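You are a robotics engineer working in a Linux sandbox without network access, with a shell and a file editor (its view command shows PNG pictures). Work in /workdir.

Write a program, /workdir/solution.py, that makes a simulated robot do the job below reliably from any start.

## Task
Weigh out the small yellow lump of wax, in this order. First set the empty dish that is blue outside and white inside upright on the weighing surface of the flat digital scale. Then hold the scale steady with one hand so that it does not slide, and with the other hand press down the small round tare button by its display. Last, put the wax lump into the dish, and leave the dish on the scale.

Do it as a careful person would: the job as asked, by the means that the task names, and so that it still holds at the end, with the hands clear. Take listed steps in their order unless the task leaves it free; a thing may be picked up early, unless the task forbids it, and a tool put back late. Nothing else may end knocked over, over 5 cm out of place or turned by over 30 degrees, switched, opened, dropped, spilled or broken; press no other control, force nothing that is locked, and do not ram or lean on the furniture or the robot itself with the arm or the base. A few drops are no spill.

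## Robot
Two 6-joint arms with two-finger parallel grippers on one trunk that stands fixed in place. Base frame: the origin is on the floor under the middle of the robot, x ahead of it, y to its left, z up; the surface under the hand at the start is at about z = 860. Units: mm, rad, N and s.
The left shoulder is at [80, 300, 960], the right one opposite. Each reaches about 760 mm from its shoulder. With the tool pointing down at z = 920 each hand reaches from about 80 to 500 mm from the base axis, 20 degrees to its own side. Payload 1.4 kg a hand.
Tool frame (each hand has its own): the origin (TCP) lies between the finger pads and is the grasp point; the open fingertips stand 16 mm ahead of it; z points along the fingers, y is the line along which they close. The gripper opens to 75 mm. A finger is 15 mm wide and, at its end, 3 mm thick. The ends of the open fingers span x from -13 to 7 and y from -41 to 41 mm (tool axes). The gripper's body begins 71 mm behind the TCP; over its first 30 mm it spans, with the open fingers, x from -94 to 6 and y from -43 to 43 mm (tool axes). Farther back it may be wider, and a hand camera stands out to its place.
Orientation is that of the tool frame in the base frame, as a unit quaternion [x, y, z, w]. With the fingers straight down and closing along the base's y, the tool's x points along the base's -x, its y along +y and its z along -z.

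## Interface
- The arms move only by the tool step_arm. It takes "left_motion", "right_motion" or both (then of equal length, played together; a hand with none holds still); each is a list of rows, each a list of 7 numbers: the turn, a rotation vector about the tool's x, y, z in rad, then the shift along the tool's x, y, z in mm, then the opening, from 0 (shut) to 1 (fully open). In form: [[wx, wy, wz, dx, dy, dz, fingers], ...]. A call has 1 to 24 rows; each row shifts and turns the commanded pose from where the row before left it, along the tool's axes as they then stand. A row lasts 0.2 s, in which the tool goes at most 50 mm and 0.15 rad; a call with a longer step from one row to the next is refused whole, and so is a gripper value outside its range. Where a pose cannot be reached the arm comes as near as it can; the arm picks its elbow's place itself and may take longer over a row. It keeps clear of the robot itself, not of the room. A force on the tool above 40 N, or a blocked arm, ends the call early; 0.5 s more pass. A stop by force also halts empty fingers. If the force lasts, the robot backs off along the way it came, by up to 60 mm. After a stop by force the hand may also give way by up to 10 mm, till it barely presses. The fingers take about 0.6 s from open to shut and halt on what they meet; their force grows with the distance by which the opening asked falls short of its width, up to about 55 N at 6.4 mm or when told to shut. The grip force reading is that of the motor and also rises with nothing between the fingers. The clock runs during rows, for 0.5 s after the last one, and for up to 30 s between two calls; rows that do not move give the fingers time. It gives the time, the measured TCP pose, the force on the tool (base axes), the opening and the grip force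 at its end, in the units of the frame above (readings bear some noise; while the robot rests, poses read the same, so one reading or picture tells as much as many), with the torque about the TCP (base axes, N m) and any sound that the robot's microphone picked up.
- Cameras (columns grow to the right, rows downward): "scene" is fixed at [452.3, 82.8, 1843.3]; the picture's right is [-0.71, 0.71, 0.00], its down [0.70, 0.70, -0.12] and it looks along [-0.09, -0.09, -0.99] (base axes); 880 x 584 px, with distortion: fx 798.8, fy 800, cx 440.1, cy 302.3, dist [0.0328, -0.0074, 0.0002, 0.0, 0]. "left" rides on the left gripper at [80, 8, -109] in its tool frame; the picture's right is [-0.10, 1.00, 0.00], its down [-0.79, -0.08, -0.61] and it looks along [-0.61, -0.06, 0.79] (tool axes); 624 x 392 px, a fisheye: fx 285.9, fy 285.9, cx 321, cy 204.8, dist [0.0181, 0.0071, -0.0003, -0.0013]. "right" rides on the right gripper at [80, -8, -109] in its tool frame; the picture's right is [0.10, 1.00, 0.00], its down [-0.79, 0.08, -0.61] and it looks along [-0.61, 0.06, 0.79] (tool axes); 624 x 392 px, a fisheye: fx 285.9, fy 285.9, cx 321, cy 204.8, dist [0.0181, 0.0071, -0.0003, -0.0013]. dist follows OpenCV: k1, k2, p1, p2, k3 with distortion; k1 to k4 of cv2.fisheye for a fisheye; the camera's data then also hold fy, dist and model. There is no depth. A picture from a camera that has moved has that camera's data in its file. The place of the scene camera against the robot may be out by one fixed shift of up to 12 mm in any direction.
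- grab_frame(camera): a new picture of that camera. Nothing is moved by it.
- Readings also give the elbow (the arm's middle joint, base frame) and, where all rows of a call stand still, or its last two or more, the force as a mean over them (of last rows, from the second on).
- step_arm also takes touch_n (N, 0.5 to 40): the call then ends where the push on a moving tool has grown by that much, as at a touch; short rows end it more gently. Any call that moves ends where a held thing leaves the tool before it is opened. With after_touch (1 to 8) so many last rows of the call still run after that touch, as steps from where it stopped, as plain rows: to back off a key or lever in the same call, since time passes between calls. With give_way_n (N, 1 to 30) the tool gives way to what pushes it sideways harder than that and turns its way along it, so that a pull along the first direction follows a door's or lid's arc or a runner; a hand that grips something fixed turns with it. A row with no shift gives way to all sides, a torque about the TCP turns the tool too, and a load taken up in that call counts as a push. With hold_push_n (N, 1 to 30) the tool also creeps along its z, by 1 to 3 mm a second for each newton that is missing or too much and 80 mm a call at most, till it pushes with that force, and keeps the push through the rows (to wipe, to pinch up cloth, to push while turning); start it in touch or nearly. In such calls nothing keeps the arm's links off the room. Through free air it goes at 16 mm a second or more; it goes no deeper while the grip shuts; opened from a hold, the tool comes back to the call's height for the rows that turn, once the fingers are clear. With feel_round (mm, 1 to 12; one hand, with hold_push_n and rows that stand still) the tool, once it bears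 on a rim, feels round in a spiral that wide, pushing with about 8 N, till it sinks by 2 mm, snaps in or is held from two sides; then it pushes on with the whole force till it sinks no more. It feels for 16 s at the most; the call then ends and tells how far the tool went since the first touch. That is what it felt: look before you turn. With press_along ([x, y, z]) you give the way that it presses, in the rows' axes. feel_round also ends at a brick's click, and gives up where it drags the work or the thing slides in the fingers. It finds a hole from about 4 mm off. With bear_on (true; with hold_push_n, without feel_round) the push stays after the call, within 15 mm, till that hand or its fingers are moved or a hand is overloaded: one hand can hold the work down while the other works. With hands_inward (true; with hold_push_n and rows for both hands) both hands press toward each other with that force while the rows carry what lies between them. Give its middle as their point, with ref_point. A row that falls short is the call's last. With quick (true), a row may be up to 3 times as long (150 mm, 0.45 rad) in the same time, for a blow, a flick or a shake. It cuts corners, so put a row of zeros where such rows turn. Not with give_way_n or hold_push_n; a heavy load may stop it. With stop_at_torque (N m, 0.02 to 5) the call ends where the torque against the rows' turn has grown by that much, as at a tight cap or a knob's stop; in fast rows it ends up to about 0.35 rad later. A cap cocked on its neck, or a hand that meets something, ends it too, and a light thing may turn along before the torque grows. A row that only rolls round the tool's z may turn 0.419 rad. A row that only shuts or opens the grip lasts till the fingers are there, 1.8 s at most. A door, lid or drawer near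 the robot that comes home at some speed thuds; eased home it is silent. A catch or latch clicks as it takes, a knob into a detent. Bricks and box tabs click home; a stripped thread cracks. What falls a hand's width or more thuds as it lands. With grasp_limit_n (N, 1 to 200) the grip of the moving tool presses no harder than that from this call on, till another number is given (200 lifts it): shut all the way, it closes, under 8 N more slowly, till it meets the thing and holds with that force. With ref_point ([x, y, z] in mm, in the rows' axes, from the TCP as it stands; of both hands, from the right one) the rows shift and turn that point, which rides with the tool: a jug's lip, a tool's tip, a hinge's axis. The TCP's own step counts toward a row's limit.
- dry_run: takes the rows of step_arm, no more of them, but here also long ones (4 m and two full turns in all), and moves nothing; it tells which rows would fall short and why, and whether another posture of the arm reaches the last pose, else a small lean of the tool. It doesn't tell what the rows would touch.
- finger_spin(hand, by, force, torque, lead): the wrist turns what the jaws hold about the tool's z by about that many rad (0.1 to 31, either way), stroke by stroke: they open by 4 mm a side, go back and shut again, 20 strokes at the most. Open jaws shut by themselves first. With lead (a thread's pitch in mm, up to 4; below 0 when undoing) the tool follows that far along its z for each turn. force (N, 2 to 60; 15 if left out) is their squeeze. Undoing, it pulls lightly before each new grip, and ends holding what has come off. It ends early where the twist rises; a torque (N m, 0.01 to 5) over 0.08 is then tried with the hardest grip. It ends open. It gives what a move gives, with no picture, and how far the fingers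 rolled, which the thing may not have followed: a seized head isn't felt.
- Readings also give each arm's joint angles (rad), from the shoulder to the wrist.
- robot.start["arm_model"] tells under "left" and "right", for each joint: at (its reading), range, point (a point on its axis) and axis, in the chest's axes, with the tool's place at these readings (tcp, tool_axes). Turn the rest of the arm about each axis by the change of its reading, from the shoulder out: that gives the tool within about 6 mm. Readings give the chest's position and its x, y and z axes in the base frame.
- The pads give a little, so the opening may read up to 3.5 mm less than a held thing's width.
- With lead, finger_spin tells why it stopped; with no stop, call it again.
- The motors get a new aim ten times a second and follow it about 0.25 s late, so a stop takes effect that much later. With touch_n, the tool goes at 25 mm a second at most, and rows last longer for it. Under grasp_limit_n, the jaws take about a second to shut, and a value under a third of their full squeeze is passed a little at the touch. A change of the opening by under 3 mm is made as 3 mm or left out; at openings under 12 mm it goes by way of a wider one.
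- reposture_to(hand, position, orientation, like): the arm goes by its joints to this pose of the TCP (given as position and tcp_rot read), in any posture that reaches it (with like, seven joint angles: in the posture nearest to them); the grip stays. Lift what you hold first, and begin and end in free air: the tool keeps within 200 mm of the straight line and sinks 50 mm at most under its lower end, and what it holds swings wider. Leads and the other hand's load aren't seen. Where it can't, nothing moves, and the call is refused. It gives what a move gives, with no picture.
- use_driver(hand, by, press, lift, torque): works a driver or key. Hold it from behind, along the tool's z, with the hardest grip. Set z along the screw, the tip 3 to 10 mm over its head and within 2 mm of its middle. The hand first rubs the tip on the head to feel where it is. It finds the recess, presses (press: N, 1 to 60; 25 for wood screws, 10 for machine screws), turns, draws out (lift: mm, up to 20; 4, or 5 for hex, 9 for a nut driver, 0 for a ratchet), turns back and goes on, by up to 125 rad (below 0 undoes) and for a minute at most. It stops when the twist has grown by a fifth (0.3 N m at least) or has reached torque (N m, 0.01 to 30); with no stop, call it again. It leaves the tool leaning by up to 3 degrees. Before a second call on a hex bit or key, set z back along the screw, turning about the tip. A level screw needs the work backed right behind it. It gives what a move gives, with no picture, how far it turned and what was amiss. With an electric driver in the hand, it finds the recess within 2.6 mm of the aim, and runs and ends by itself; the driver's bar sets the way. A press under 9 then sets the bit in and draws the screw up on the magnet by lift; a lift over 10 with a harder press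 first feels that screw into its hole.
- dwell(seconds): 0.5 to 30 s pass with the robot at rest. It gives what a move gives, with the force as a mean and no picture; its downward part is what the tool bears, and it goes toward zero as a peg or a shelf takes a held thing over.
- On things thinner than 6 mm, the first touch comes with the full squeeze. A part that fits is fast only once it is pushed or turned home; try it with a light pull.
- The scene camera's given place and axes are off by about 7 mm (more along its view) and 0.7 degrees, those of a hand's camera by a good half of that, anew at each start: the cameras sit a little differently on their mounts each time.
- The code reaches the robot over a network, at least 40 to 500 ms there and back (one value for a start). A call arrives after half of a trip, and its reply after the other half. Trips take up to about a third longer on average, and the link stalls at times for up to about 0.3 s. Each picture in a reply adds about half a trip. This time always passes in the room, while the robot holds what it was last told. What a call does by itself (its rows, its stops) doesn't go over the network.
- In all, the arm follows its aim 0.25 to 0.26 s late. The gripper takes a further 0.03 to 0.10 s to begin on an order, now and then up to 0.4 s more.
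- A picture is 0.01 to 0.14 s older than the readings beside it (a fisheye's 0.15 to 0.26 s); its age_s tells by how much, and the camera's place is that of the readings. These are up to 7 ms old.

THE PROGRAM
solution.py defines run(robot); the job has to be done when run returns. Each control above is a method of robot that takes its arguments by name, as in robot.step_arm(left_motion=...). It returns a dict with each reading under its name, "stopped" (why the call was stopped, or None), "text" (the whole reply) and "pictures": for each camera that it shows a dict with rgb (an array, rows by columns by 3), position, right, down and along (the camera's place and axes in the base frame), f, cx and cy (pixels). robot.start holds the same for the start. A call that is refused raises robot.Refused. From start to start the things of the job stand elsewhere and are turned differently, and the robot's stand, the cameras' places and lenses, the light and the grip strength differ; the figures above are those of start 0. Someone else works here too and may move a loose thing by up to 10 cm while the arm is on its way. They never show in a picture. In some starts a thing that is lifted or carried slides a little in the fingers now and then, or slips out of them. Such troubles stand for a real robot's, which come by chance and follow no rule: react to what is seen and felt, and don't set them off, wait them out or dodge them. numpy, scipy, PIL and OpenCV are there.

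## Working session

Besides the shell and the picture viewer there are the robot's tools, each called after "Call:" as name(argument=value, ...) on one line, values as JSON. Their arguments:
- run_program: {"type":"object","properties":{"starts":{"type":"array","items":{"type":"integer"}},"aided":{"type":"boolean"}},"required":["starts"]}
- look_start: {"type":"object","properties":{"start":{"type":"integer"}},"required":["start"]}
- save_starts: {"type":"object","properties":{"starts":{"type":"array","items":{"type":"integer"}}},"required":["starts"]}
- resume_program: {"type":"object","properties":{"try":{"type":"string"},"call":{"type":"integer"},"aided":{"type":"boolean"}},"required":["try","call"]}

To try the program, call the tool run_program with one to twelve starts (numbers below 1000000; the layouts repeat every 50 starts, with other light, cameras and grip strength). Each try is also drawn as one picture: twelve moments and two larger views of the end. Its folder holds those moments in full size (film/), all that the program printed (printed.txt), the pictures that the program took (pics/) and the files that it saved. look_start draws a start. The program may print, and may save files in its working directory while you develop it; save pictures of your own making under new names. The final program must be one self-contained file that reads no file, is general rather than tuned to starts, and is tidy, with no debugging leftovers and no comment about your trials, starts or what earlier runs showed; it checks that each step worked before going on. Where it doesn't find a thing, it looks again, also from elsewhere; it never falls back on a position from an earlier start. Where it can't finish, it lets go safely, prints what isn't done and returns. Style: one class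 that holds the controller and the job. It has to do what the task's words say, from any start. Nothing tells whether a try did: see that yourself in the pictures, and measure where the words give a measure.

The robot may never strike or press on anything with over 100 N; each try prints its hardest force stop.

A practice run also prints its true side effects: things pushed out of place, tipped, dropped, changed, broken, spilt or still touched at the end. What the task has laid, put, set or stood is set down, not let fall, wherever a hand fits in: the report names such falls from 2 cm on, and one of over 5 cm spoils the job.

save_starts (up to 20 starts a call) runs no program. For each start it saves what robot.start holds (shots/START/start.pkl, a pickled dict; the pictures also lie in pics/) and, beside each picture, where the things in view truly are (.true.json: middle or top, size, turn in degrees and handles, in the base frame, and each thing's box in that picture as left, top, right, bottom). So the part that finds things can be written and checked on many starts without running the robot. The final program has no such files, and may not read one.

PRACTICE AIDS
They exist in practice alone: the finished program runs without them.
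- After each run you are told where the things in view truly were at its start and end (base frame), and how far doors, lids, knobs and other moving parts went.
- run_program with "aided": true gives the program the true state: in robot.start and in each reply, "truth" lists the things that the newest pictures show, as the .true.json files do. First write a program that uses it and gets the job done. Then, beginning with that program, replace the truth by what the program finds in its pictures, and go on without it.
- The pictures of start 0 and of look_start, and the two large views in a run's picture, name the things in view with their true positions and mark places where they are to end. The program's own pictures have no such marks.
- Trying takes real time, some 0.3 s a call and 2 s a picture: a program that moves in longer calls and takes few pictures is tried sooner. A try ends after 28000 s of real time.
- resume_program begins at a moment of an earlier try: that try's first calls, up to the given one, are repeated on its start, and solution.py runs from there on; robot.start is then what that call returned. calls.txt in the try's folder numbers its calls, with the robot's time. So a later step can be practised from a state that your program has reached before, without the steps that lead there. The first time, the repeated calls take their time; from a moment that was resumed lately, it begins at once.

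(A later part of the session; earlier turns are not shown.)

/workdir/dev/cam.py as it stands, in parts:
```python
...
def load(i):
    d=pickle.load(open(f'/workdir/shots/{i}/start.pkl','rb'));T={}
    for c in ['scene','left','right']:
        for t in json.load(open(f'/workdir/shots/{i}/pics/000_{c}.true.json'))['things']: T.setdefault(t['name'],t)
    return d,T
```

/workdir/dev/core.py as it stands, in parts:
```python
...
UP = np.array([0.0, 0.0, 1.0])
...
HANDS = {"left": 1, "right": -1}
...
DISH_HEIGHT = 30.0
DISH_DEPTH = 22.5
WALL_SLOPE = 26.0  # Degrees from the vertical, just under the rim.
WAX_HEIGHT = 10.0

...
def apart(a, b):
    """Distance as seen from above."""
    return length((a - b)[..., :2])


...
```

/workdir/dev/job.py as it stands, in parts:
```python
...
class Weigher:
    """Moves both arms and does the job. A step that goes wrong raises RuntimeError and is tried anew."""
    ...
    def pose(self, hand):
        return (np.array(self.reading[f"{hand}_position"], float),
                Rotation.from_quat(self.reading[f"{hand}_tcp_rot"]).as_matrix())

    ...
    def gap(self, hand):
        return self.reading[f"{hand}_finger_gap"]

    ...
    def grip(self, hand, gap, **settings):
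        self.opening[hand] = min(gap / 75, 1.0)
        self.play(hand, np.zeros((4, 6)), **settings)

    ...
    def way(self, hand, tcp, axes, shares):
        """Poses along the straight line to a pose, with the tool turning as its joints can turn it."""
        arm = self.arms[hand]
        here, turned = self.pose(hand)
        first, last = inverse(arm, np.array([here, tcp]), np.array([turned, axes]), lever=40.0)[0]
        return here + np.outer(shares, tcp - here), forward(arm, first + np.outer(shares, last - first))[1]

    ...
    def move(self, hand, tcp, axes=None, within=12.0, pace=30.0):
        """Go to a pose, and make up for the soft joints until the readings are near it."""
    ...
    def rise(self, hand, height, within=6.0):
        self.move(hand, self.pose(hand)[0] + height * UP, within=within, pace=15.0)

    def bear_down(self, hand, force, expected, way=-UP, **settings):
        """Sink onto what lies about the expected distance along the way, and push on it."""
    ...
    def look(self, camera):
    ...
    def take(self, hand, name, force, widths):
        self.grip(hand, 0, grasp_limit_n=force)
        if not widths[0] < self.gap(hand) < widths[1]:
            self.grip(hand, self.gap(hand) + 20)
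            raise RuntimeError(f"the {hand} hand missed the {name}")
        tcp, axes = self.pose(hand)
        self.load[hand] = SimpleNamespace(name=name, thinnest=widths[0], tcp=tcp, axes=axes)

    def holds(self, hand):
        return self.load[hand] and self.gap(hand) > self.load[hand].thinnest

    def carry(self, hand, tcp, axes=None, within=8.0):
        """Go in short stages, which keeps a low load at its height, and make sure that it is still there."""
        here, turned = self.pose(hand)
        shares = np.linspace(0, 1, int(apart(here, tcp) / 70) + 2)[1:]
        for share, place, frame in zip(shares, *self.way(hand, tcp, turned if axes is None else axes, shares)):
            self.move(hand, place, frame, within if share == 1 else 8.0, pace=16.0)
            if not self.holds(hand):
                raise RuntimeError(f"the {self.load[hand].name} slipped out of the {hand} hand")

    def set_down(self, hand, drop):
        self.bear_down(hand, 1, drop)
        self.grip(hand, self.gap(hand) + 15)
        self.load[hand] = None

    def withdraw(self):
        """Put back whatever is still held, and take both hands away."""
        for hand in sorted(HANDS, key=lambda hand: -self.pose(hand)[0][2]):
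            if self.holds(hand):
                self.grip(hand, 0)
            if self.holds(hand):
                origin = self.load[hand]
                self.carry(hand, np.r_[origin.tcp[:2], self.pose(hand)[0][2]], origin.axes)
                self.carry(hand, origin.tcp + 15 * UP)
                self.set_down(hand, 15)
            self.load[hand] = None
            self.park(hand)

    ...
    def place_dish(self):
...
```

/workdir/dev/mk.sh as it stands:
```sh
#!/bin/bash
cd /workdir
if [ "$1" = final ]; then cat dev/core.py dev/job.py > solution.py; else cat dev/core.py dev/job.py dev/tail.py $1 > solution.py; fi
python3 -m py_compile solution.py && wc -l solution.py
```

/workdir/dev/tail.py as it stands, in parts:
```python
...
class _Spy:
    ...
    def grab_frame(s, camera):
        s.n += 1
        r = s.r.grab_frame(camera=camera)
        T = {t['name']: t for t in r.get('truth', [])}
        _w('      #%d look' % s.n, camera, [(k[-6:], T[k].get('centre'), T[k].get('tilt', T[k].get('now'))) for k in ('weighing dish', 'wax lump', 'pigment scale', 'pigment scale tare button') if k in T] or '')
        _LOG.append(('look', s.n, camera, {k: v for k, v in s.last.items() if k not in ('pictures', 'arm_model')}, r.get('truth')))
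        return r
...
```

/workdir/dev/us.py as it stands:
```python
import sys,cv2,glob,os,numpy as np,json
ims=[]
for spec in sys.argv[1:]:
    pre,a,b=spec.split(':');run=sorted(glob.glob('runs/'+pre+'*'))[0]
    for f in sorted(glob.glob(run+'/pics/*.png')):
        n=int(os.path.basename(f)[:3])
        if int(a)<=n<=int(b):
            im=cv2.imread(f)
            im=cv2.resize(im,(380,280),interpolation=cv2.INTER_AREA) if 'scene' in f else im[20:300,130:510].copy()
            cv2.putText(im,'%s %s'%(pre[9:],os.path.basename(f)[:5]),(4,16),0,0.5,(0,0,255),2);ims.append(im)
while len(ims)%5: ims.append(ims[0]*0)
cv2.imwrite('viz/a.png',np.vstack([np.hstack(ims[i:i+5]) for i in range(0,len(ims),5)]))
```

View /workdir/viz/a.png

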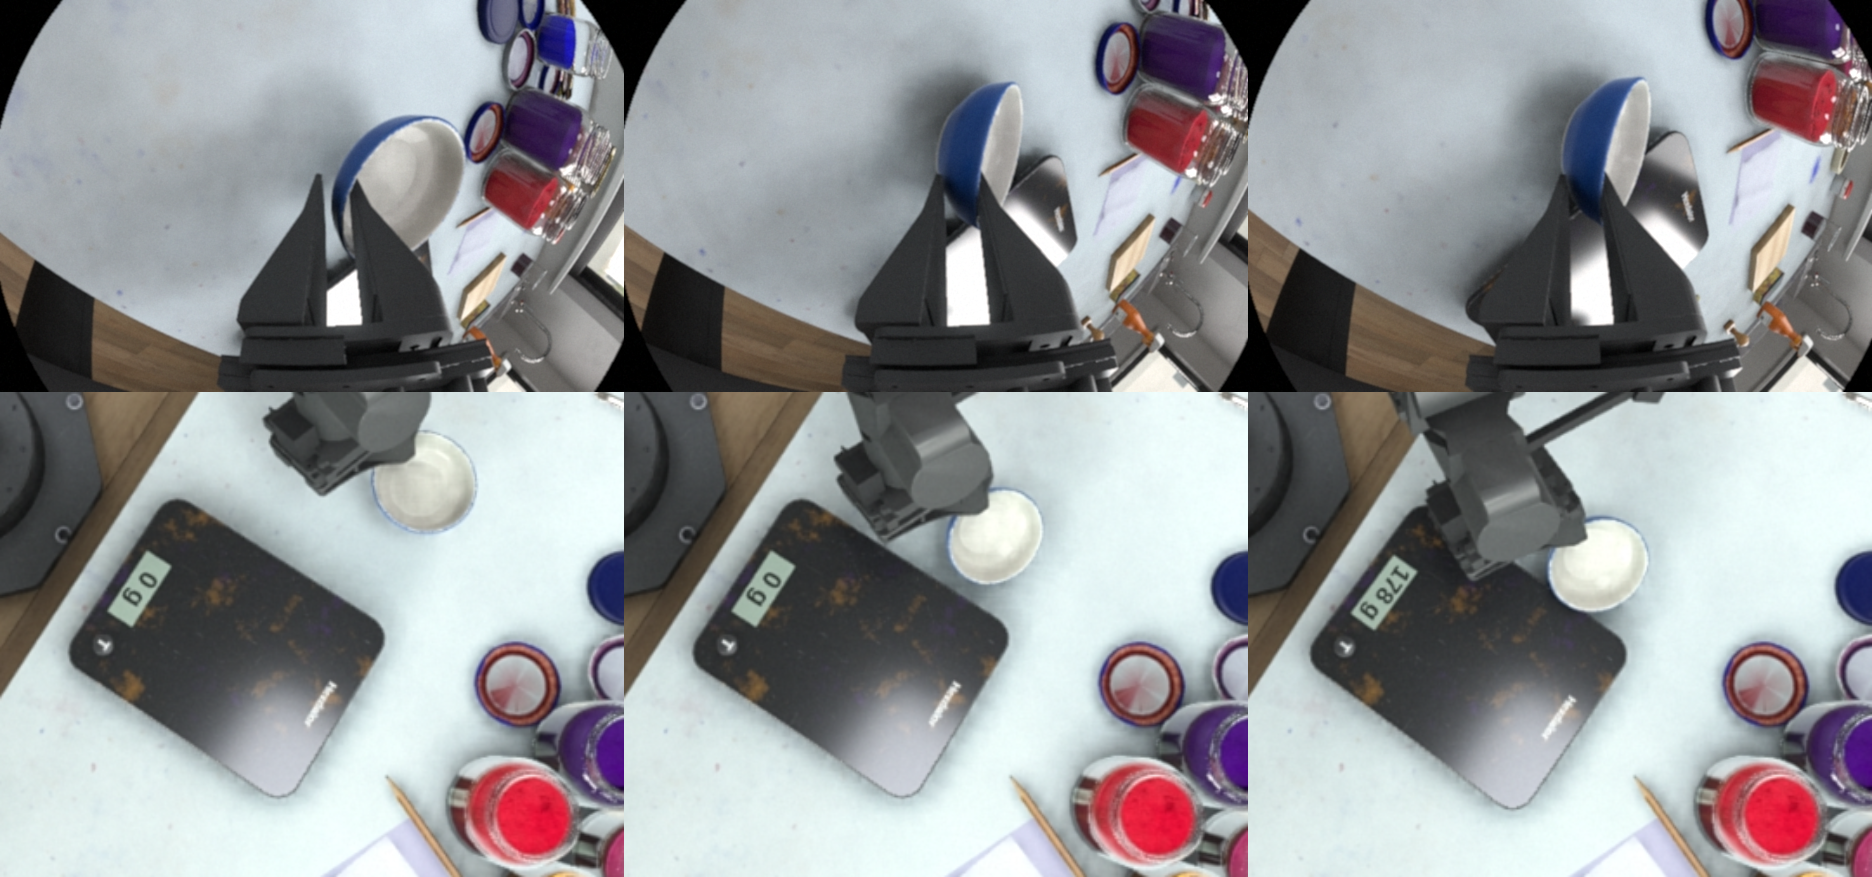

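```bash
cd /workdir; ls -d runs/*/trace.txt | wc -l; python3 - <<'E'
import glob,re
out=[]
for f in sorted(glob.glob('runs/*/trace.txt')):
    if int(f[5:8])<14: continue
    L=open(f).read().split('\n')
    i=0
    while i<len(L):
        l=L[i]
        if "'grasp_limit_n': 12" in l:
            m=re.search(r' g ([\d.]+) ',l); seq=[m[1]]
            j=i+1
            while j<len(L):
                m=re.search(r' g ([\d.]+) ',L[j])
                if m:
                    if 'hold_push' in L[j]: seq.append('|'+m[1]); break
                    seq.append(m[1]+('!' if 'held' in L[j] else ''))
                j+=1
            v=[float(s.strip('|!')) for s in seq]
            out.append((max(v[:-1] or [0])-min(v[:-1] or [0]),f[5:-10],' '.join(seq)))
            i=j
        i+=1
print(len(out))
import numpy as np
print(np.percentile([o[0] for o in out],[10,50,75,90,95]))
for o in sorted(out,reverse=True)[:45]: print('%.1f'%o[0],o[1],o[2][:150])
print()
for o in out[-14:]: print('%.1f'%o[0],o[1],o[2][:150])
E
```

```text
129
63
[ 0.    0.    0.45  1.96 38.51]
42.3 027_start72 3.6 3.6 3.6 3.6 0.0! 0.0 0.0 0.0 42.3 42.3 42.3 42.3 42.3 |42.3
42.2 021_start63 12.5 0.0! 0.0 0.0 0.0 42.2 42.2 42.2 42.2 42.2 |42.2
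41.8 033_start23 4.7 0.0! 0.0 0.0 0.0 41.8 41.8 41.8 41.8 41.8 |41.8
41.4 027_start72 4.8 4.8 4.8 0.0! 0.0 0.0 0.0 41.4 41.4 41.4 41.4 41.4 |41.4
12.5 041_start58 12.5 12.5 12.5 0.0! 0.0 0.0 0.0 0.0 0.0 0.0 0.0 0.0 0.0 |0.0
3.4 033_start9 12.9 10.9 10.9 9.5 9.5 9.5 9.5 9.5 9.5 |9.5
2.2 021_start8 6.3 6.3 6.3 6.3 4.1 4.1 4.1 |4.1
1.0 027_start74 3.8 2.8 2.8 2.8 2.8 2.8 2.8 2.8 |2.8
0.9 041_start45 13.4 12.5 12.5 12.5 12.5 12.5 12.5 |12.5
0.8 027_start65 13.4 12.6 12.6 12.6 12.6 12.6 12.6 |12.6
0.8 026_start66 11.5 11.5 11.5 11.5 10.8 10.7 |10.7
0.7 043_start245 12.1 12.1 12.1 11.9 11.7 11.4 |11.4
0.7 038_start77 13.2 12.5 12.5 12.5 12.5 12.5 |12.5
0.5 043_start63 11.5 11.5 11.5 11.3 11.0 11.0 11.0 |11.0
0.5 038_start79 12.5 12.0 12.0 12.0 12.0 12.0 12.0 |12.0
0.5 027_start76 12.0 11.8 11.8 11.5 11.5 11.5 11.5 |11.2
0.4 042_start81 10.7 10.7 10.7 10.7 10.3 10.3 10.3 |9.9
0.3 043_start84 12.8 12.8 12.8 12.8 12.8 12.5 |12.5
0.3 042_start145 13.0 12.7 12.7 12.7 12.7 12.7 |12.7
0.3 041_start145 13.0 12.7 12.7 12.7 12.7 |12.5
0.3 033_start3 12.3 12.0 12.0 12.0 12.0 12.0 |12.0
0.3 027_start69 11.7 11.7 12.0 12.0 12.0 |12.0
0.3 021_start62 12.5 12.2 12.2 12.2 12.2 12.2 12.2 12.2 |12.2
0.3 021_start52 12.7 13.0 13.0 13.0 13.0 13.0 13.0 |13.0
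0.3 041_start58 3.5 3.5 3.2 3.2 3.2 3.2 3.2 3.2 |3.2
0.3 038_start72 3.9 3.9 3.6 3.6 3.6 3.6 3.6 |3.6
0.3 026_start56 3.5 3.5 3.5 3.5 3.5 3.5 3.8 |3.8
0.3 025_start70 11.6 11.6 11.6 11.6 11.6 11.6 11.3 |11.3
0.2 021_start19 10.3 10.1 10.1 10.1 10.1 10.1 10.1 |10.1
0.2 026_start59 13.2 13.0 13.0 13.0 13.0 13.0 13.0 13.2 13.2 |13.0
0.0 043_start95 11.9 11.9 11.9 11.9 11.9 11.9 |11.9
0.0 043_start73 4.8 4.8 4.8 4.8 4.8 4.8 4.8 4.8 |4.8
0.0 043_start295 12.5 12.5 12.5 12.5 12.5 12.5 12.5 |12.5
0.0 042_start95 12.2 12.2 12.2 12.2 12.2 12.2 |12.2
0.0 042_start84 11.9 11.9 11.9 11.9 11.9 11.9 |11.9
0.0 042_start45 12.5 12.5 12.5 12.5 12.5 12.5 |12.5
0.0 042_start195 12.0 12.0 12.0 12.0 12.0 12.0 |12.0
0.0 041_start95 12.2 12.2 12.2 12.2 12.2 12.2 12.2 12.2 12.2 |12.2
0.0 041_start34 12.4 12.4 12.4 12.4 12.4 12.4 |12.4
0.0 041_start31 12.5 12.5 12.5 12.5 12.5 |12.5
0.0 038_start78 11.5 11.5 11.5 11.5 11.5 11.5 11.5 |11.5
0.0 038_start69 9.4 9.4 9.4 9.4 9.4 9.4 |9.4
0.0 038_start58 3.8 3.8 3.8 3.8 3.8 3.8 3.8 3.8 |3.8
0.0 033_start25 9.6 9.6 9.6 9.6 9.6 9.6 9.6 |9.6
0.0 033_start23 10.2 10.2 10.2 10.2 10.2 10.2 10.2 10.2 |10.2

12.5 041_start58 12.5 12.5 12.5 0.0! 0.0 0.0 0.0 0.0 0.0 0.0 0.0 0.0 0.0 |0.0
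0.0 041_start95 12.2 12.2 12.2 12.2 12.2 12.2 12.2 12.2 12.2 |12.2
0.3 042_start145 13.0 12.7 12.7 12.7 12.7 12.7 |12.7
0.0 042_start195 12.0 12.0 12.0 12.0 12.0 12.0 |12.0
0.0 042_start45 12.5 12.5 12.5 12.5 12.5 12.5 |12.5
0.4 042_start81 10.7 10.7 10.7 10.7 10.3 10.3 10.3 |9.9
0.0 042_start84 11.9 11.9 11.9 11.9 11.9 11.9 |11.9
0.0 042_start95 12.2 12.2 12.2 12.2 12.2 12.2 |12.2
0.7 043_start245 12.1 12.1 12.1 11.9 11.7 11.4 |11.4
0.0 043_start295 12.5 12.5 12.5 12.5 12.5 12.5 12.5 |12.5
0.5 043_start63 11.5 11.5 11.5 11.3 11.0 11.0 11.0 |11.0
0.0 043_start73 4.8 4.8 4.8 4.8 4.8 4.8 4.8 4.8 |4.8
0.3 043_start84 12.8 12.8 12.8 12.8 12.8 12.5 |12.5
0.0 043_start95 11.9 11.9 11.9 11.9 11.9 11.9 |11.9
```

```bash
cd /workdir; ls runs/052_start1029/pics | grep png | tr '\n' ' '; python3 dev/us.py 052_start1029:70:161
```

```text
000_left.png 000_right.png 000_scene.png 007_scene.png 013_left.png 016_left.png 020_left.png 030_left.png 032_left.png 040_scene.png 046_left.png 049_left.png 056_right.png 058_right.png 074_scene.png 078_right.png 080_right.png 085_right.png 093_right.png 100_scene.png 104_right.png 106_right.png 111_right.png 117_scene.png 120_right.png 123_right.png 127_right.png 139_right.png 150_right.png 152_right.png 161_scene.png 
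```

View /workdir/viz/a.png

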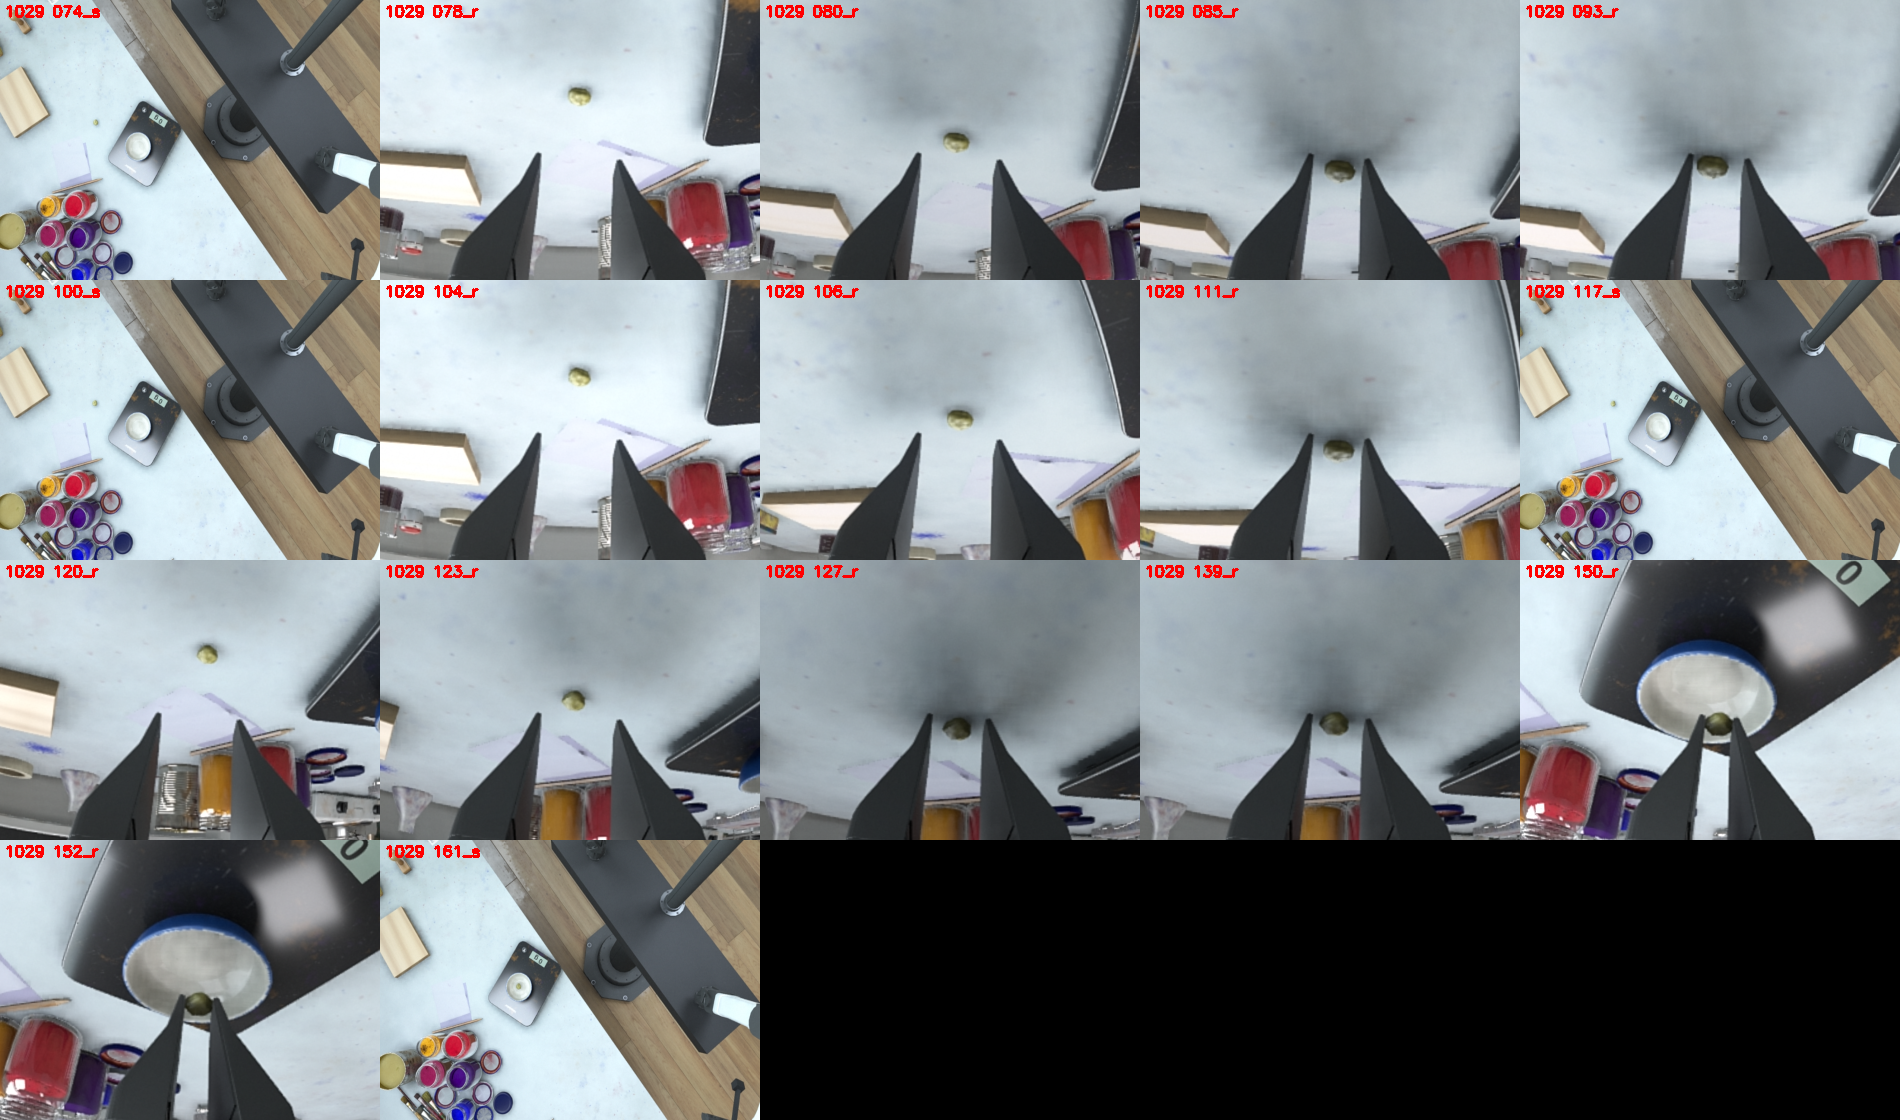

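```bash
cd /workdir; python3 - <<'E'
p='dev/job.py'; s=open(p).read()
old=s[s.index('    def carry(self'):s.index('    def withdraw(self')]
new='''    def carry(self, hand, tcp, axes=None, within=8.0):
        """Go in short stages, which keeps a low load at its height, and make sure that it is still there."""
        (here, turned), load = self.pose(hand), self.load[hand]
        axes = turned if axes is None else axes
        shares = np.linspace(0, 1, int(apart(here, tcp) / 70) + 2)[1:]
        for share, place, frame in zip(shares, *self.way(hand, tcp + load.droop * UP, axes, shares)):
            self.move(hand, place, frame, within if share == 1 else 8.0, pace=16.0)
            if not self.holds(hand):
                raise RuntimeError(f"the {load.name} slipped out of the {hand} hand")
            if load.name == "dish" and not load.droop and self.gap(hand) > load.width + 2:
                print("Trouble: the dish slid in the fingers.")
                load.droop = DISH_DROOP
                self.rise(hand, load.droop)
                return self.carry(hand, tcp, axes, within)

    def set_down(self, hand, drop):
        self.bear_down(hand, 1, drop + self.load[hand].droop)
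        self.grip(hand, self.gap(hand) + 15)
        self.load[hand] = None

'''
s=s.replace(old,new)
a='SimpleNamespace(name=name, thinnest=widths[0], tcp=tcp, axes=axes)'
assert a in s
s=s.replace(a,'SimpleNamespace(name=name, width=self.gap(hand), thinnest=widths[0], droop=0.0,\n                                          tcp=tcp, axes=axes)')
a='np.r_[origin.tcp[:2], self.pose(hand)[0][2]], origin.axes)'
assert a in s
s=s.replace(a,'np.r_[origin.tcp[:2], self.pose(hand)[0][2] - origin.droop], origin.axes)')
open(p,'w').write(s)
p='dev/core.py'; s=open(p).read()
s=s.replace('DISH_DEPTH = 22.5\n','DISH_DEPTH = 22.5\nDISH_DROOP = 28.0  # How much lower it hangs once it has slid to the fingertips, which forces them apart.\n')
open(p,'w').write(s)
E
dev/mk.sh; awk 'length>120' dev/core.py dev/job.py | wc -l
```

```text
1131 solution.py
0
```

Call:
run_program(starts=[1032])

```text
start 1032: the program ran to its end; ended at 222 s after 93 calls; force stops 0; side effects: none; picture: runs/056_start1032/film.png
truly, at the start (base frame, mm): weighing dish middle [587.0, 101.0, 875.0], turned -166.0 degrees; pigment scale pan top [545.0, -89.0, 878.0], turned -91.0 degrees; pigment scale middle [527.0, -89.0, 869.0], turned -91.0 degrees; pigment scale tare button middle [440.0, -143.0, 879.0], slid to -0.0 (shut 0.0, open 2.0); wax lump middle [584.0, -332.0, 865.0], turned 104.0 degrees; white tissue middle [747.0, -224.0, 861.0], its own corners [[718.0, -150.0, 861.0], [677.0, -262.0, 860.0], [775.0, -298.0, 860.0], [816.0, -186.0, 862.0]], 100% lying open; lilac tissue middle [749.0, -203.0, 860.0], its own corners [[727.0, -126.0, 860.0], [676.0, -234.0, 860.0], [771.0, -279.0, 860.0], [822.0, -171.0, 860.0]], 100% lying open; pigment spoon middle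 [750.0, 275.0, 867.0], turned 5.0 degrees; granite grinding slab middle [765.0, 435.0, 870.0], turned -87.0 degrees; pencil middle [771.0, -142.0, 863.0], turned 157.0 degrees; birch painting panel middle [780.0, -470.0, 869.0], turned -94.0 degrees; porcelain muller middle [685.0, 610.0, 911.0], turned -90.0 degrees; navy jar lid middle [784.0, 131.0, 865.0], turned -90.0 degrees; batch stamp middle [630.0, -670.0, 899.0], turned -90.0 degrees; recipe card middle [480.0, -730.0, 860.0], its own corners [[438.0, -669.0, 860.0], [447.0, -796.0, 860.0], [522.0, -791.0, 860.0], [513.0, -664.0, 860.0]], 100% lying open; red pigment jar middle [782.0, -83.0, 917.0], turned -90.0 degrees
truly, at the end (base frame, mm): weighing dish middle [545.0, -95.0, 893.0], turned 175.0 degrees; pigment scale pan top [545.0, -89.0, 878.0], turned -91.0 degrees; pigment scale middle [527.0, -89.0, 869.0], turned -91.0 degrees; pigment scale tare button middle [441.0, -143.0, 879.0], slid to -0.0 (shut 0.0, open 2.0); wax lump middle [553.0, -90.0, 891.0], turned 35.0 degrees; recipe card middle [480.0, -730.0, 860.0], its own corners [[438.0, -669.0, 860.0], [447.0, -796.0, 860.0], [522.0, -791.0, 860.0], [513.0, -664.0, 860.0]], 100% lying open; pestle middle [507.0, 779.0, 954.0], turned -34.0 degrees; mortar middle [536.0, 760.0, 905.0], turned -60.0 degrees; porcelain muller middle [685.0, 610.0, 911.0], turned -90.0 degrees; ink pad middle [530.0, -900.0, 868.0], turned -90.0 degrees
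truly, parts that move: pigment scale tare button slides from 0 (shut) to 2 (open) mm: -0 at the start, -0 to 2 on the way, -0 at the end
Trouble: a thing was moved as the hand came near.
The wax is weighed out.
```

```bash
cd /workdir; cat > dev/exp15.py <<'E'

MODE = 'on'
def run(robot):
    class P(_Spy):
        def __init__(s, robot):
            s.r = robot; s.Refused = robot.Refused; s.n = 0
            s.start = s.last = {**robot.start, 'pictures': {h: robot.grab_frame(camera=h)['pictures'][h] for h in HANDS}}
    w = Weigher(P(robot))
    w.opening['left'] = 0.0
    w.shift['left'] = np.zeros(3)
    w.scale = SimpleNamespace(at=np.array([527., -89, 878]), yaw=np.radians(-91))
    w.dish = SimpleNamespace(at=np.array([587., 101, 928]), yaw=0.0)
    def take(hand):
        assert hand == 'left'
        w.load[hand] = SimpleNamespace(name='dish', width=12.5, thinnest=1, droop=0.0, tcp=np.array([562., 121, 879]),
                                       axes=Rotation.from_quat([0.799, 0.554, 0.133, 0.193]).as_matrix())
    w.take_dish = take
    if MODE == 'on':
        w.place_dish()
    else:
        take('left'); w.carry('left', w.pose('left')[0])
    w.look('left'); w.look('scene')
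    w.withdraw()
    w.look('scene')
E
dev/mk.sh dev/exp15.py
```

```text
1155 solution.py
```

Call:
resume_program(try="052_start1032", call=18, aided=true)

```text
start 1032: the program crashed; ended at 53 s after 8 calls; force stops 0; side effects: weigh dish is still touched; picture: runs/057_start1032/film.png
truly, at the start (base frame, mm): weighing dish middle [587.0, 101.0, 875.0], turned -166.0 degrees; pigment scale pan top [545.0, -89.0, 878.0], turned -91.0 degrees; pigment scale middle [527.0, -89.0, 869.0], turned -91.0 degrees; pigment scale tare button middle [440.0, -143.0, 879.0], slid to -0.0 (shut 0.0, open 2.0); wax lump middle [584.0, -332.0, 865.0], turned 104.0 degrees; white tissue middle [747.0, -224.0, 861.0], its own corners [[718.0, -150.0, 861.0], [677.0, -262.0, 860.0], [775.0, -298.0, 860.0], [816.0, -186.0, 862.0]], 100% lying open; lilac tissue middle [749.0, -203.0, 860.0], its own corners [[727.0, -126.0, 860.0], [676.0, -234.0, 860.0], [771.0, -279.0, 860.0], [822.0, -171.0, 860.0]], 100% lying open; pigment spoon middle [750.0, 275.0, 867.0], turned 5.0 degrees; granite grinding slab middle [765.0, 435.0, 870.0], turned -87.0 degrees; pencil middle [771.0, -142.0, 863.0], turned 157.0 degrees; birch painting panel middle [780.0, -470.0, 869.0], turned -94.0 degrees; porcelain muller middle [685.0, 610.0, 911.0], turned -90.0 degrees; navy jar lid middle [784.0, 131.0, 865.0], turned -90.0 degrees; batch stamp middle [630.0, -670.0, 899.0], turned -90.0 degrees; recipe card middle [480.0, -730.0, 860.0], its own corners [[438.0, -669.0, 860.0], [447.0, -796.0, 860.0], [522.0, -791.0, 860.0], [513.0, -664.0, 860.0]], 100% lying open; red pigment jar middle [782.0, -83.0, 917.0], turned -90.0 degrees
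truly, at the end (base frame, mm): weighing dish middle [541.0, -77.0, 911.0], turned -163.0 degrees; pigment scale pan top [545.0, -89.0, 878.0], turned -91.0 degrees; pigment scale middle [527.0, -89.0, 869.0], turned -91.0 degrees; pigment scale tare button middle [440.0, -143.0, 879.0], slid to -0.0 (shut 0.0, open 2.0); wax lump middle [584.0, -332.0, 865.0], turned 104.0 degrees; red-stained jar lid middle [747.0, 13.0, 865.0], turned 90.0 degrees; red pigment jar middle [782.0, -83.0, 917.0], turned -90.0 degrees; pencil middle [771.0, -142.0, 863.0], turned 157.0 degrees; lilac tissue middle [749.0, -203.0, 860.0], its own corners [[727.0, -126.0, 860.0], [676.0, -234.0, 860.0], [771.0, -279.0, 860.0], [822.0, -171.0, 860.0]], 100% lying open; recipe card middle [480.0, -730.0, 860.0], its own corners [[438.0, -669.0, 860.0], [447.0, -796.0, 860.0], [522.0, -791.0, 860.0], [513.0, -664.0, 860.0]], 100% lying open; white tissue middle [747.0, -224.0, 861.0], its own corners [[718.0, -150.0, 861.0], [677.0, -262.0, 860.0], [775.0, -298.0, 860.0], [816.0, -186.0, 862.0]], 100% lying open; violet pigment jar middle [820.0, -8.0, 917.0], turned -90.0 degrees; ochre pigment jar middle [844.0, -128.0, 918.0], turned -90.0 degrees; navy jar lid middle [784.0, 131.0, 865.0], turned -90.0 degrees; violet-stained jar lid middle [821.0, 68.0, 865.0], turned 90.0 degrees; dried dye root middle [856.0, -133.0, 951.0], turned -115.0 degrees
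truly, parts that move: pigment scale tare button slides from 0 (shut) to 2 (open) mm: -0 at the start, -0 to -0 on the way, -0 at the end
Trouble: the dish slid in the fingers.
Traceback (most recent call last):
  File "solution.py", line 1150, in run
    w.place_dish()
    ~~~~~~~~~~~~^^
  File "solution.py", line 1107, in g
    out = f(*a, **k)
  File "solution.py", line 933, in place_dish
    before, scale = scale, self.locate(self.look(hand), SCALE, scale)
                           ~~~~~~~~~~~^^^^^^^^^^^^^^^^^^^^^^^^^^^^^^^
  File "solution.py", line 793, in locate
    thing = find(view, kind, guess, self.scale if kind is DISH else None)
  File "solution.py", line 484, in find
    things = fits([guess], 0.55) if guess else []
             ~~~~^^^^^^^^^^^^^^^
  File "solution.py", line 481, in fits
    things = [fit(view, kind, each) for each in guesses]
              ~~~^^^^^^^^^^^^^^^^^^
  File "solution.py", line 1109, in g
    if name in ('fit', 'find_wax'): _draw(name, a, out)
                                    ~~~~~^^^^^^^^^^^^^^
  File "solution.py", line 1120, in _draw
    _LOG.append(('fit', _SPY[0].n, uv, getattr(out, 'share', 1)))
                        ~~~~^^^
IndexError: list index out of range
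```

```bash
cd /workdir; sed -i "s/^MODE = 'on'/MODE = 'back'/" solution.py
```

```text
(no output)
```

Call:
resume_program(try="052_start1032", call=18, aided=true)

```text
start 1032: the program ran to its end; ended at 71 s after 16 calls; force stops 0; side effects: none; picture: runs/058_start1032/film.png
truly, at the start (base frame, mm): weighing dish middle [587.0, 101.0, 875.0], turned -166.0 degrees; pigment scale pan top [545.0, -89.0, 878.0], turned -91.0 degrees; pigment scale middle [527.0, -89.0, 869.0], turned -91.0 degrees; pigment scale tare button middle [440.0, -143.0, 879.0], slid to -0.0 (shut 0.0, open 2.0); wax lump middle [584.0, -332.0, 865.0], turned 104.0 degrees; white tissue middle [747.0, -224.0, 861.0], its own corners [[718.0, -150.0, 861.0], [677.0, -262.0, 860.0], [775.0, -298.0, 860.0], [816.0, -186.0, 862.0]], 100% lying open; lilac tissue middle [749.0, -203.0, 860.0], its own corners [[727.0, -126.0, 860.0], [676.0, -234.0, 860.0], [771.0, -279.0, 860.0], [822.0, -171.0, 860.0]], 100% lying open; pigment spoon middle [750.0, 275.0, 867.0], turned 5.0 degrees; granite grinding slab middle [765.0, 435.0, 870.0], turned -87.0 degrees; pencil middle [771.0, -142.0, 863.0], turned 157.0 degrees; birch painting panel middle [780.0, -470.0, 869.0], turned -94.0 degrees; porcelain muller middle [685.0, 610.0, 911.0], turned -90.0 degrees; navy jar lid middle [784.0, 131.0, 865.0], turned -90.0 degrees; batch stamp middle [630.0, -670.0, 899.0], turned -90.0 degrees; recipe card middle [480.0, -730.0, 860.0], its own corners [[438.0, -669.0, 860.0], [447.0, -796.0, 860.0], [522.0, -791.0, 860.0], [513.0, -664.0, 860.0]], 100% lying open; red pigment jar middle [782.0, -83.0, 917.0], turned -90.0 degrees
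truly, at the end (base frame, mm): weighing dish middle [583.0, 112.0, 875.0], turned -150.0 degrees; pigment scale pan top [545.0, -89.0, 878.0], turned -91.0 degrees; pigment scale middle [527.0, -89.0, 869.0], turned -91.0 degrees; pigment scale tare button middle [440.0, -143.0, 879.0], slid to -0.0 (shut 0.0, open 2.0); wax lump middle [584.0, -332.0, 865.0], turned 104.0 degrees; recipe card middle [480.0, -730.0, 860.0], its own corners [[438.0, -669.0, 860.0], [447.0, -796.0, 860.0], [522.0, -791.0, 860.0], [513.0, -664.0, 860.0]], 100% lying open; batch stamp middle [630.0, -670.0, 899.0], turned -90.0 degrees; porcelain muller middle [685.0, 610.0, 911.0], turned -90.0 degrees; ink pad middle [530.0, -900.0, 868.0], turned -90.0 degrees
truly, parts that move: pigment scale tare button slides from 0 (shut) to 2 (open) mm: -0 at the start, -0 to -0 on the way, -0 at the end
Trouble: the dish slid in the fingers.
```

```bash
cd /workdir; dev/mk.sh final; for r in 057 058; do grep '#' runs/${r}_*/trace.txt | cut -c1-200; echo; done
```

```text
1057 solution.py
      #1 t45.1 l 3  [549.   63.3 917.1] F [-5.1  3.2 -1.9] g 16.4 14.5  
      #2 t46.7 l 5  [548.2  61.6 941.6] F [-1.6  0.9 -3.3] g 16.4 14.6  
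      #3 t48.0 l 3  [550.   62.9 941.6] F [ 3.  -2.3 -1. ] g 16.4 14.2  
      #4 t50.3 l 8  [533.    3.5 946.7] F [-5.5  5.  -2.1] g 16.4 14.3  
      #5 t52.5 l 8  [520.5 -58.7 943.3] F [-5.3  6.1 -2.2] g 16.4 14.4  
      #6 look left [('g dish', [541.0, -77.0, 911.0], 37), ('x lump', [584.0, -332.0, 865.0], 0), (' scale', [527.0, -89.0, 869.0], 0), ('button', [440.0, -143.0, 879.0], -0.0)]

      #1 t44.6 l 3  [549.5  63.7 916.9] F [-2.6  1.6 -0.9] g 16.4 14.7  
      #2 t46.3 l 5  [548.6  62.3 941. ] F [-1.5  0.7 -3.3] g 16.4 14.6  
      #3 t47.5 l 3  [549.2  63.3 942. ] F [ 5.9 -3.1 -0.6] g 16.4 14.8  
      #4 look left [('g dish', [573.0, 50.0, 911.0], 36), ('x lump', [584.0, -332.0, 865.0], 0), (' scale', [527.0, -89.0, 869.0], 0), ('button', [440.0, -143.0, 879.0], -0.0)]
      #5 look scene [('g dish', [573.0, 50.0, 911.0], 36), ('x lump', [584.0, -332.0, 865.0], 0), (' scale', [527.0, -89.0, 869.0], 0), ('button', [440.0, -143.0, 879.0], -0.0)]
      #6 t49.2 l 4  [549.2  63.3 942. ] F [ 4.4 -2.9 -0.9] g 16.4 14.3  
      #7 t51.5 l 8  [561.8 121.5 941.5] F [ 3.8 -2.1 -0.9] g 16.4 14.6  
      #8 t52.9 l 4  [561.9 118.9 925.3] F [-1.   0.8  1.3] g 16.4 14.4  
      #9 t58.3 l 24 {'hold_push_n': 1} [567.1 117.1 911.9] F [ 0.5 -0.6  3.3] g 16.4 15.0  
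      #10 t59.9 l 4  [565.8 118.1 908.7] F [-0.9  0.7  2.5] g 31.2 0.0  
      #11 t61.5 l 5  [554.7 122.9 953.2] F [-3.6  1.5 -2.7] g 31.2 0.0  
      #12 t67.0 l 24  [373.9 399.9 960.3] F [5.  0.6 0.7] g 31.2 0.1  
      #13 t70.6 l 15  [298.5 518.3 964. ] F [-2.5 -2.7 -1.3] g 31.2 0.1  
      #14 look scene [('g dish', [583.0, 112.0, 875.0], 0), ('x lump', [584.0, -332.0, 865.0], 0), (' scale', [527.0, -89.0, 869.0], 0), ('button', [440.0, -143.0, 879.0], -0.0)]
```

```bash
cd /workdir; sed -i 's/    w = Weigher(P(robot))/    _SPY.append(P(robot)); w = Weigher(_SPY[0])/' dev/exp15.py; dev/mk.sh dev/exp15.py
```

```text
1155 solution.py
```

Call:
resume_program(try="052_start1032", call=18, aided=true)

```text
start 1032: the program crashed; ended at 57 s after 9 calls; force stops 0; side effects: none; picture: runs/059_start1032/film.png
truly, at the start (base frame, mm): weighing dish middle [587.0, 101.0, 875.0], turned -166.0 degrees; pigment scale pan top [545.0, -89.0, 878.0], turned -91.0 degrees; pigment scale middle [527.0, -89.0, 869.0], turned -91.0 degrees; pigment scale tare button middle [440.0, -143.0, 879.0], slid to -0.0 (shut 0.0, open 2.0); wax lump middle [584.0, -332.0, 865.0], turned 104.0 degrees; white tissue middle [747.0, -224.0, 861.0], its own corners [[718.0, -150.0, 861.0], [677.0, -262.0, 860.0], [775.0, -298.0, 860.0], [816.0, -186.0, 862.0]], 100% lying open; lilac tissue middle [749.0, -203.0, 860.0], its own corners [[727.0, -126.0, 860.0], [676.0, -234.0, 860.0], [771.0, -279.0, 860.0], [822.0, -171.0, 860.0]], 100% lying open; pigment spoon middle [750.0, 275.0, 867.0], turned 5.0 degrees; granite grinding slab middle [765.0, 435.0, 870.0], turned -87.0 degrees; pencil middle [771.0, -142.0, 863.0], turned 157.0 degrees; birch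 painting panel middle [780.0, -470.0, 869.0], turned -94.0 degrees; porcelain muller middle [685.0, 610.0, 911.0], turned -90.0 degrees; navy jar lid middle [784.0, 131.0, 865.0], turned -90.0 degrees; batch stamp middle [630.0, -670.0, 899.0], turned -90.0 degrees; recipe card middle [480.0, -730.0, 860.0], its own corners [[438.0, -669.0, 860.0], [447.0, -796.0, 860.0], [522.0, -791.0, 860.0], [513.0, -664.0, 860.0]], 100% lying open; red pigment jar middle [782.0, -83.0, 917.0], turned -90.0 degrees
truly, at the end (base frame, mm): weighing dish middle [569.0, -100.0, 893.0], turned -172.0 degrees; pigment scale pan top [545.0, -89.0, 878.0], turned -91.0 degrees; pigment scale middle [527.0, -89.0, 869.0], turned -91.0 degrees; pigment scale tare button middle [440.0, -143.0, 879.0], slid to -0.0 (shut 0.0, open 2.0); wax lump middle [584.0, -332.0, 865.0], turned 104.0 degrees; red-stained jar lid middle [747.0, 13.0, 865.0], turned 90.0 degrees; red pigment jar middle [782.0, -83.0, 917.0], turned -90.0 degrees; lilac tissue middle [749.0, -203.0, 860.0], its own corners [[727.0, -126.0, 860.0], [676.0, -234.0, 860.0], [771.0, -279.0, 860.0], [822.0, -171.0, 860.0]], 100% lying open; pencil middle [771.0, -142.0, 863.0], turned 157.0 degrees; white tissue middle [747.0, -224.0, 861.0], its own corners [[718.0, -150.0, 861.0], [677.0, -262.0, 860.0], [775.0, -298.0, 860.0], [816.0, -186.0, 862.0]], 100% lying open; recipe card middle [480.0, -730.0, 860.0], its own corners [[438.0, -669.0, 860.0], [447.0, -796.0, 860.0], [522.0, -791.0, 860.0], [513.0, -664.0, 860.0]], 100% lying open; violet pigment jar middle [820.0, -8.0, 917.0], turned -90.0 degrees; navy jar lid middle [784.0, 131.0, 865.0], turned -90.0 degrees; ochre pigment jar middle [844.0, -128.0, 918.0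], turned -90.0 degrees; violet-stained jar lid middle [821.0, 68.0, 865.0], turned 90.0 degrees; dried dye root middle [856.0, -133.0, 951.0], turned -115.0 degrees
truly, parts that move: pigment scale tare button slides from 0 (shut) to 2 (open) mm: -0 at the start, -0 to -0 on the way, -0 at the end
Trouble: the dish slid in the fingers.
Traceback (most recent call last):
  File "solution.py", line 1150, in run
    w.place_dish()
    ~~~~~~~~~~~~^^
  File "solution.py", line 1107, in g
    out = f(*a, **k)
  File "solution.py", line 936, in place_dish
    return self.set_down(hand, 20 + dip)
           ~~~~~~~~~~~~~^^^^^^^^^^^^^^^^
  File "solution.py", line 1107, in g
    out = f(*a, **k)
  File "solution.py", line 879, in set_down
    self.bear_down(hand, 1, drop + self.load[hand].droop)
    ~~~~~~~~~~~~~~^^^^^^^^^^^^^^^^^^^^^^^^^^^^^^^^^^^^^^^
  File "solution.py", line 1107, in g
    out = f(*a, **k)
  File "solution.py", line 641, in bear_down
    if self.play(hand, rows, hold_push_n=force, press_along=along, **settings):
       ~~~~~~~~~^^^^^^^^^^^^^^^^^^^^^^^^^^^^^^^^^^^^^^^^^^^^^^^^^^^^^^^^^^^^^^
  File "solution.py", line 581, in play
    raise RuntimeError(f"the {hand} hand was stopped ({stop})")
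RuntimeError: the left hand was stopped (stopped in row 17 (left hand): the held thing left the tool; the commanded pose is now the measured one)
```

```bash
cd /workdir; dev/mk.sh final; cp solution.py dev/final_v4.py; grep '#' runs/059_*/trace.txt | cut -c1-200; diff solution.py dev/final_v3.py; python3 -m pyflakes solution.py 2>&1 | head; awk 'length>120' solution.py | wc -l
```

```text
1057 solution.py
      #1 t45.2 l 3  [548.8  63.3 916.7] F [-7.1  4.5 -2.3] g 16.4 14.5  
      #2 t46.9 l 5  [548.2  62.5 939.5] F [ 0.2 -0.2 -3.2] g 16.4 14.6  
      #3 t48.1 l 3  [548.8  63.2 943.4] F [ 0.8  0.2 -3.4] g 16.4 14.8  
      #4 t50.5 l 8  [534.2   2.7 948.2] F [-5.6  3.8 -2.3] g 16.4 14.5  
      #5 t52.7 l 8  [520.7 -59.4 943.6] F [-5.2  6.3 -1.8] g 16.4 14.5  
      #6 look left [('g dish', [541.0, -77.0, 911.0], 36), ('x lump', [584.0, -332.0, 865.0], 0), (' scale', [527.0, -89.0, 869.0], 0), ('button', [440.0, -143.0, 879.0], -0.0)]
      #7 t57.4 l 24 {'hold_push_n': 1} [521.7 -59.  917.3] F [ 2.7 -2.4 -0.1] g 0.0 42.2 stopped in row 17 (left hand): the held thing left the tool; the commanded pose is now the measured one 
40d39
< DISH_DROOP = 28.0  # How much lower it hangs once it has slid to the fingertips, which forces them apart.
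857,858c856
<         self.load[hand] = SimpleNamespace(name=name, width=self.gap(hand), thinnest=widths[0], droop=0.0,
<                                           tcp=tcp, axes=axes)
---
>         self.load[hand] = SimpleNamespace(name=name, thinnest=widths[0], tcp=tcp, axes=axes)
865,866c863
<         (here, turned), load = self.pose(hand), self.load[hand]
<         axes = turned if axes is None else axes
---
>         here, turned = self.pose(hand)
868c865
<         for share, place, frame in zip(shares, *self.way(hand, tcp + load.droop * UP, axes, shares)):
---
>         for share, place, frame in zip(shares, *self.way(hand, tcp, turned if axes is None else axes, shares)):
871,876c868
<                 raise RuntimeError(f"the {load.name} slipped out of the {hand} hand")
<             if load.name == "dish" and not load.droop and self.gap(hand) > load.width + 2:
<                 print("Trouble: the dish slid in the fingers.")
<                 load.droop = DISH_DROOP
<                 self.rise(hand, load.droop)
<                 return self.carry(hand, tcp, axes, within)
---
>                 raise RuntimeError(f"the {self.load[hand].name} slipped out of the {hand} hand")
879c871
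<         self.bear_down(hand, 1, drop + self.load[hand].droop)
---
>         self.bear_down(hand, 1, drop)
890c882
<                 self.carry(hand, np.r_[origin.tcp[:2], self.pose(hand)[0][2] - origin.droop], origin.axes)
---
>                 self.carry(hand, np.r_[origin.tcp[:2], self.pose(hand)[0][2]], origin.axes)
python3.13: No module named pyflakes
0
```

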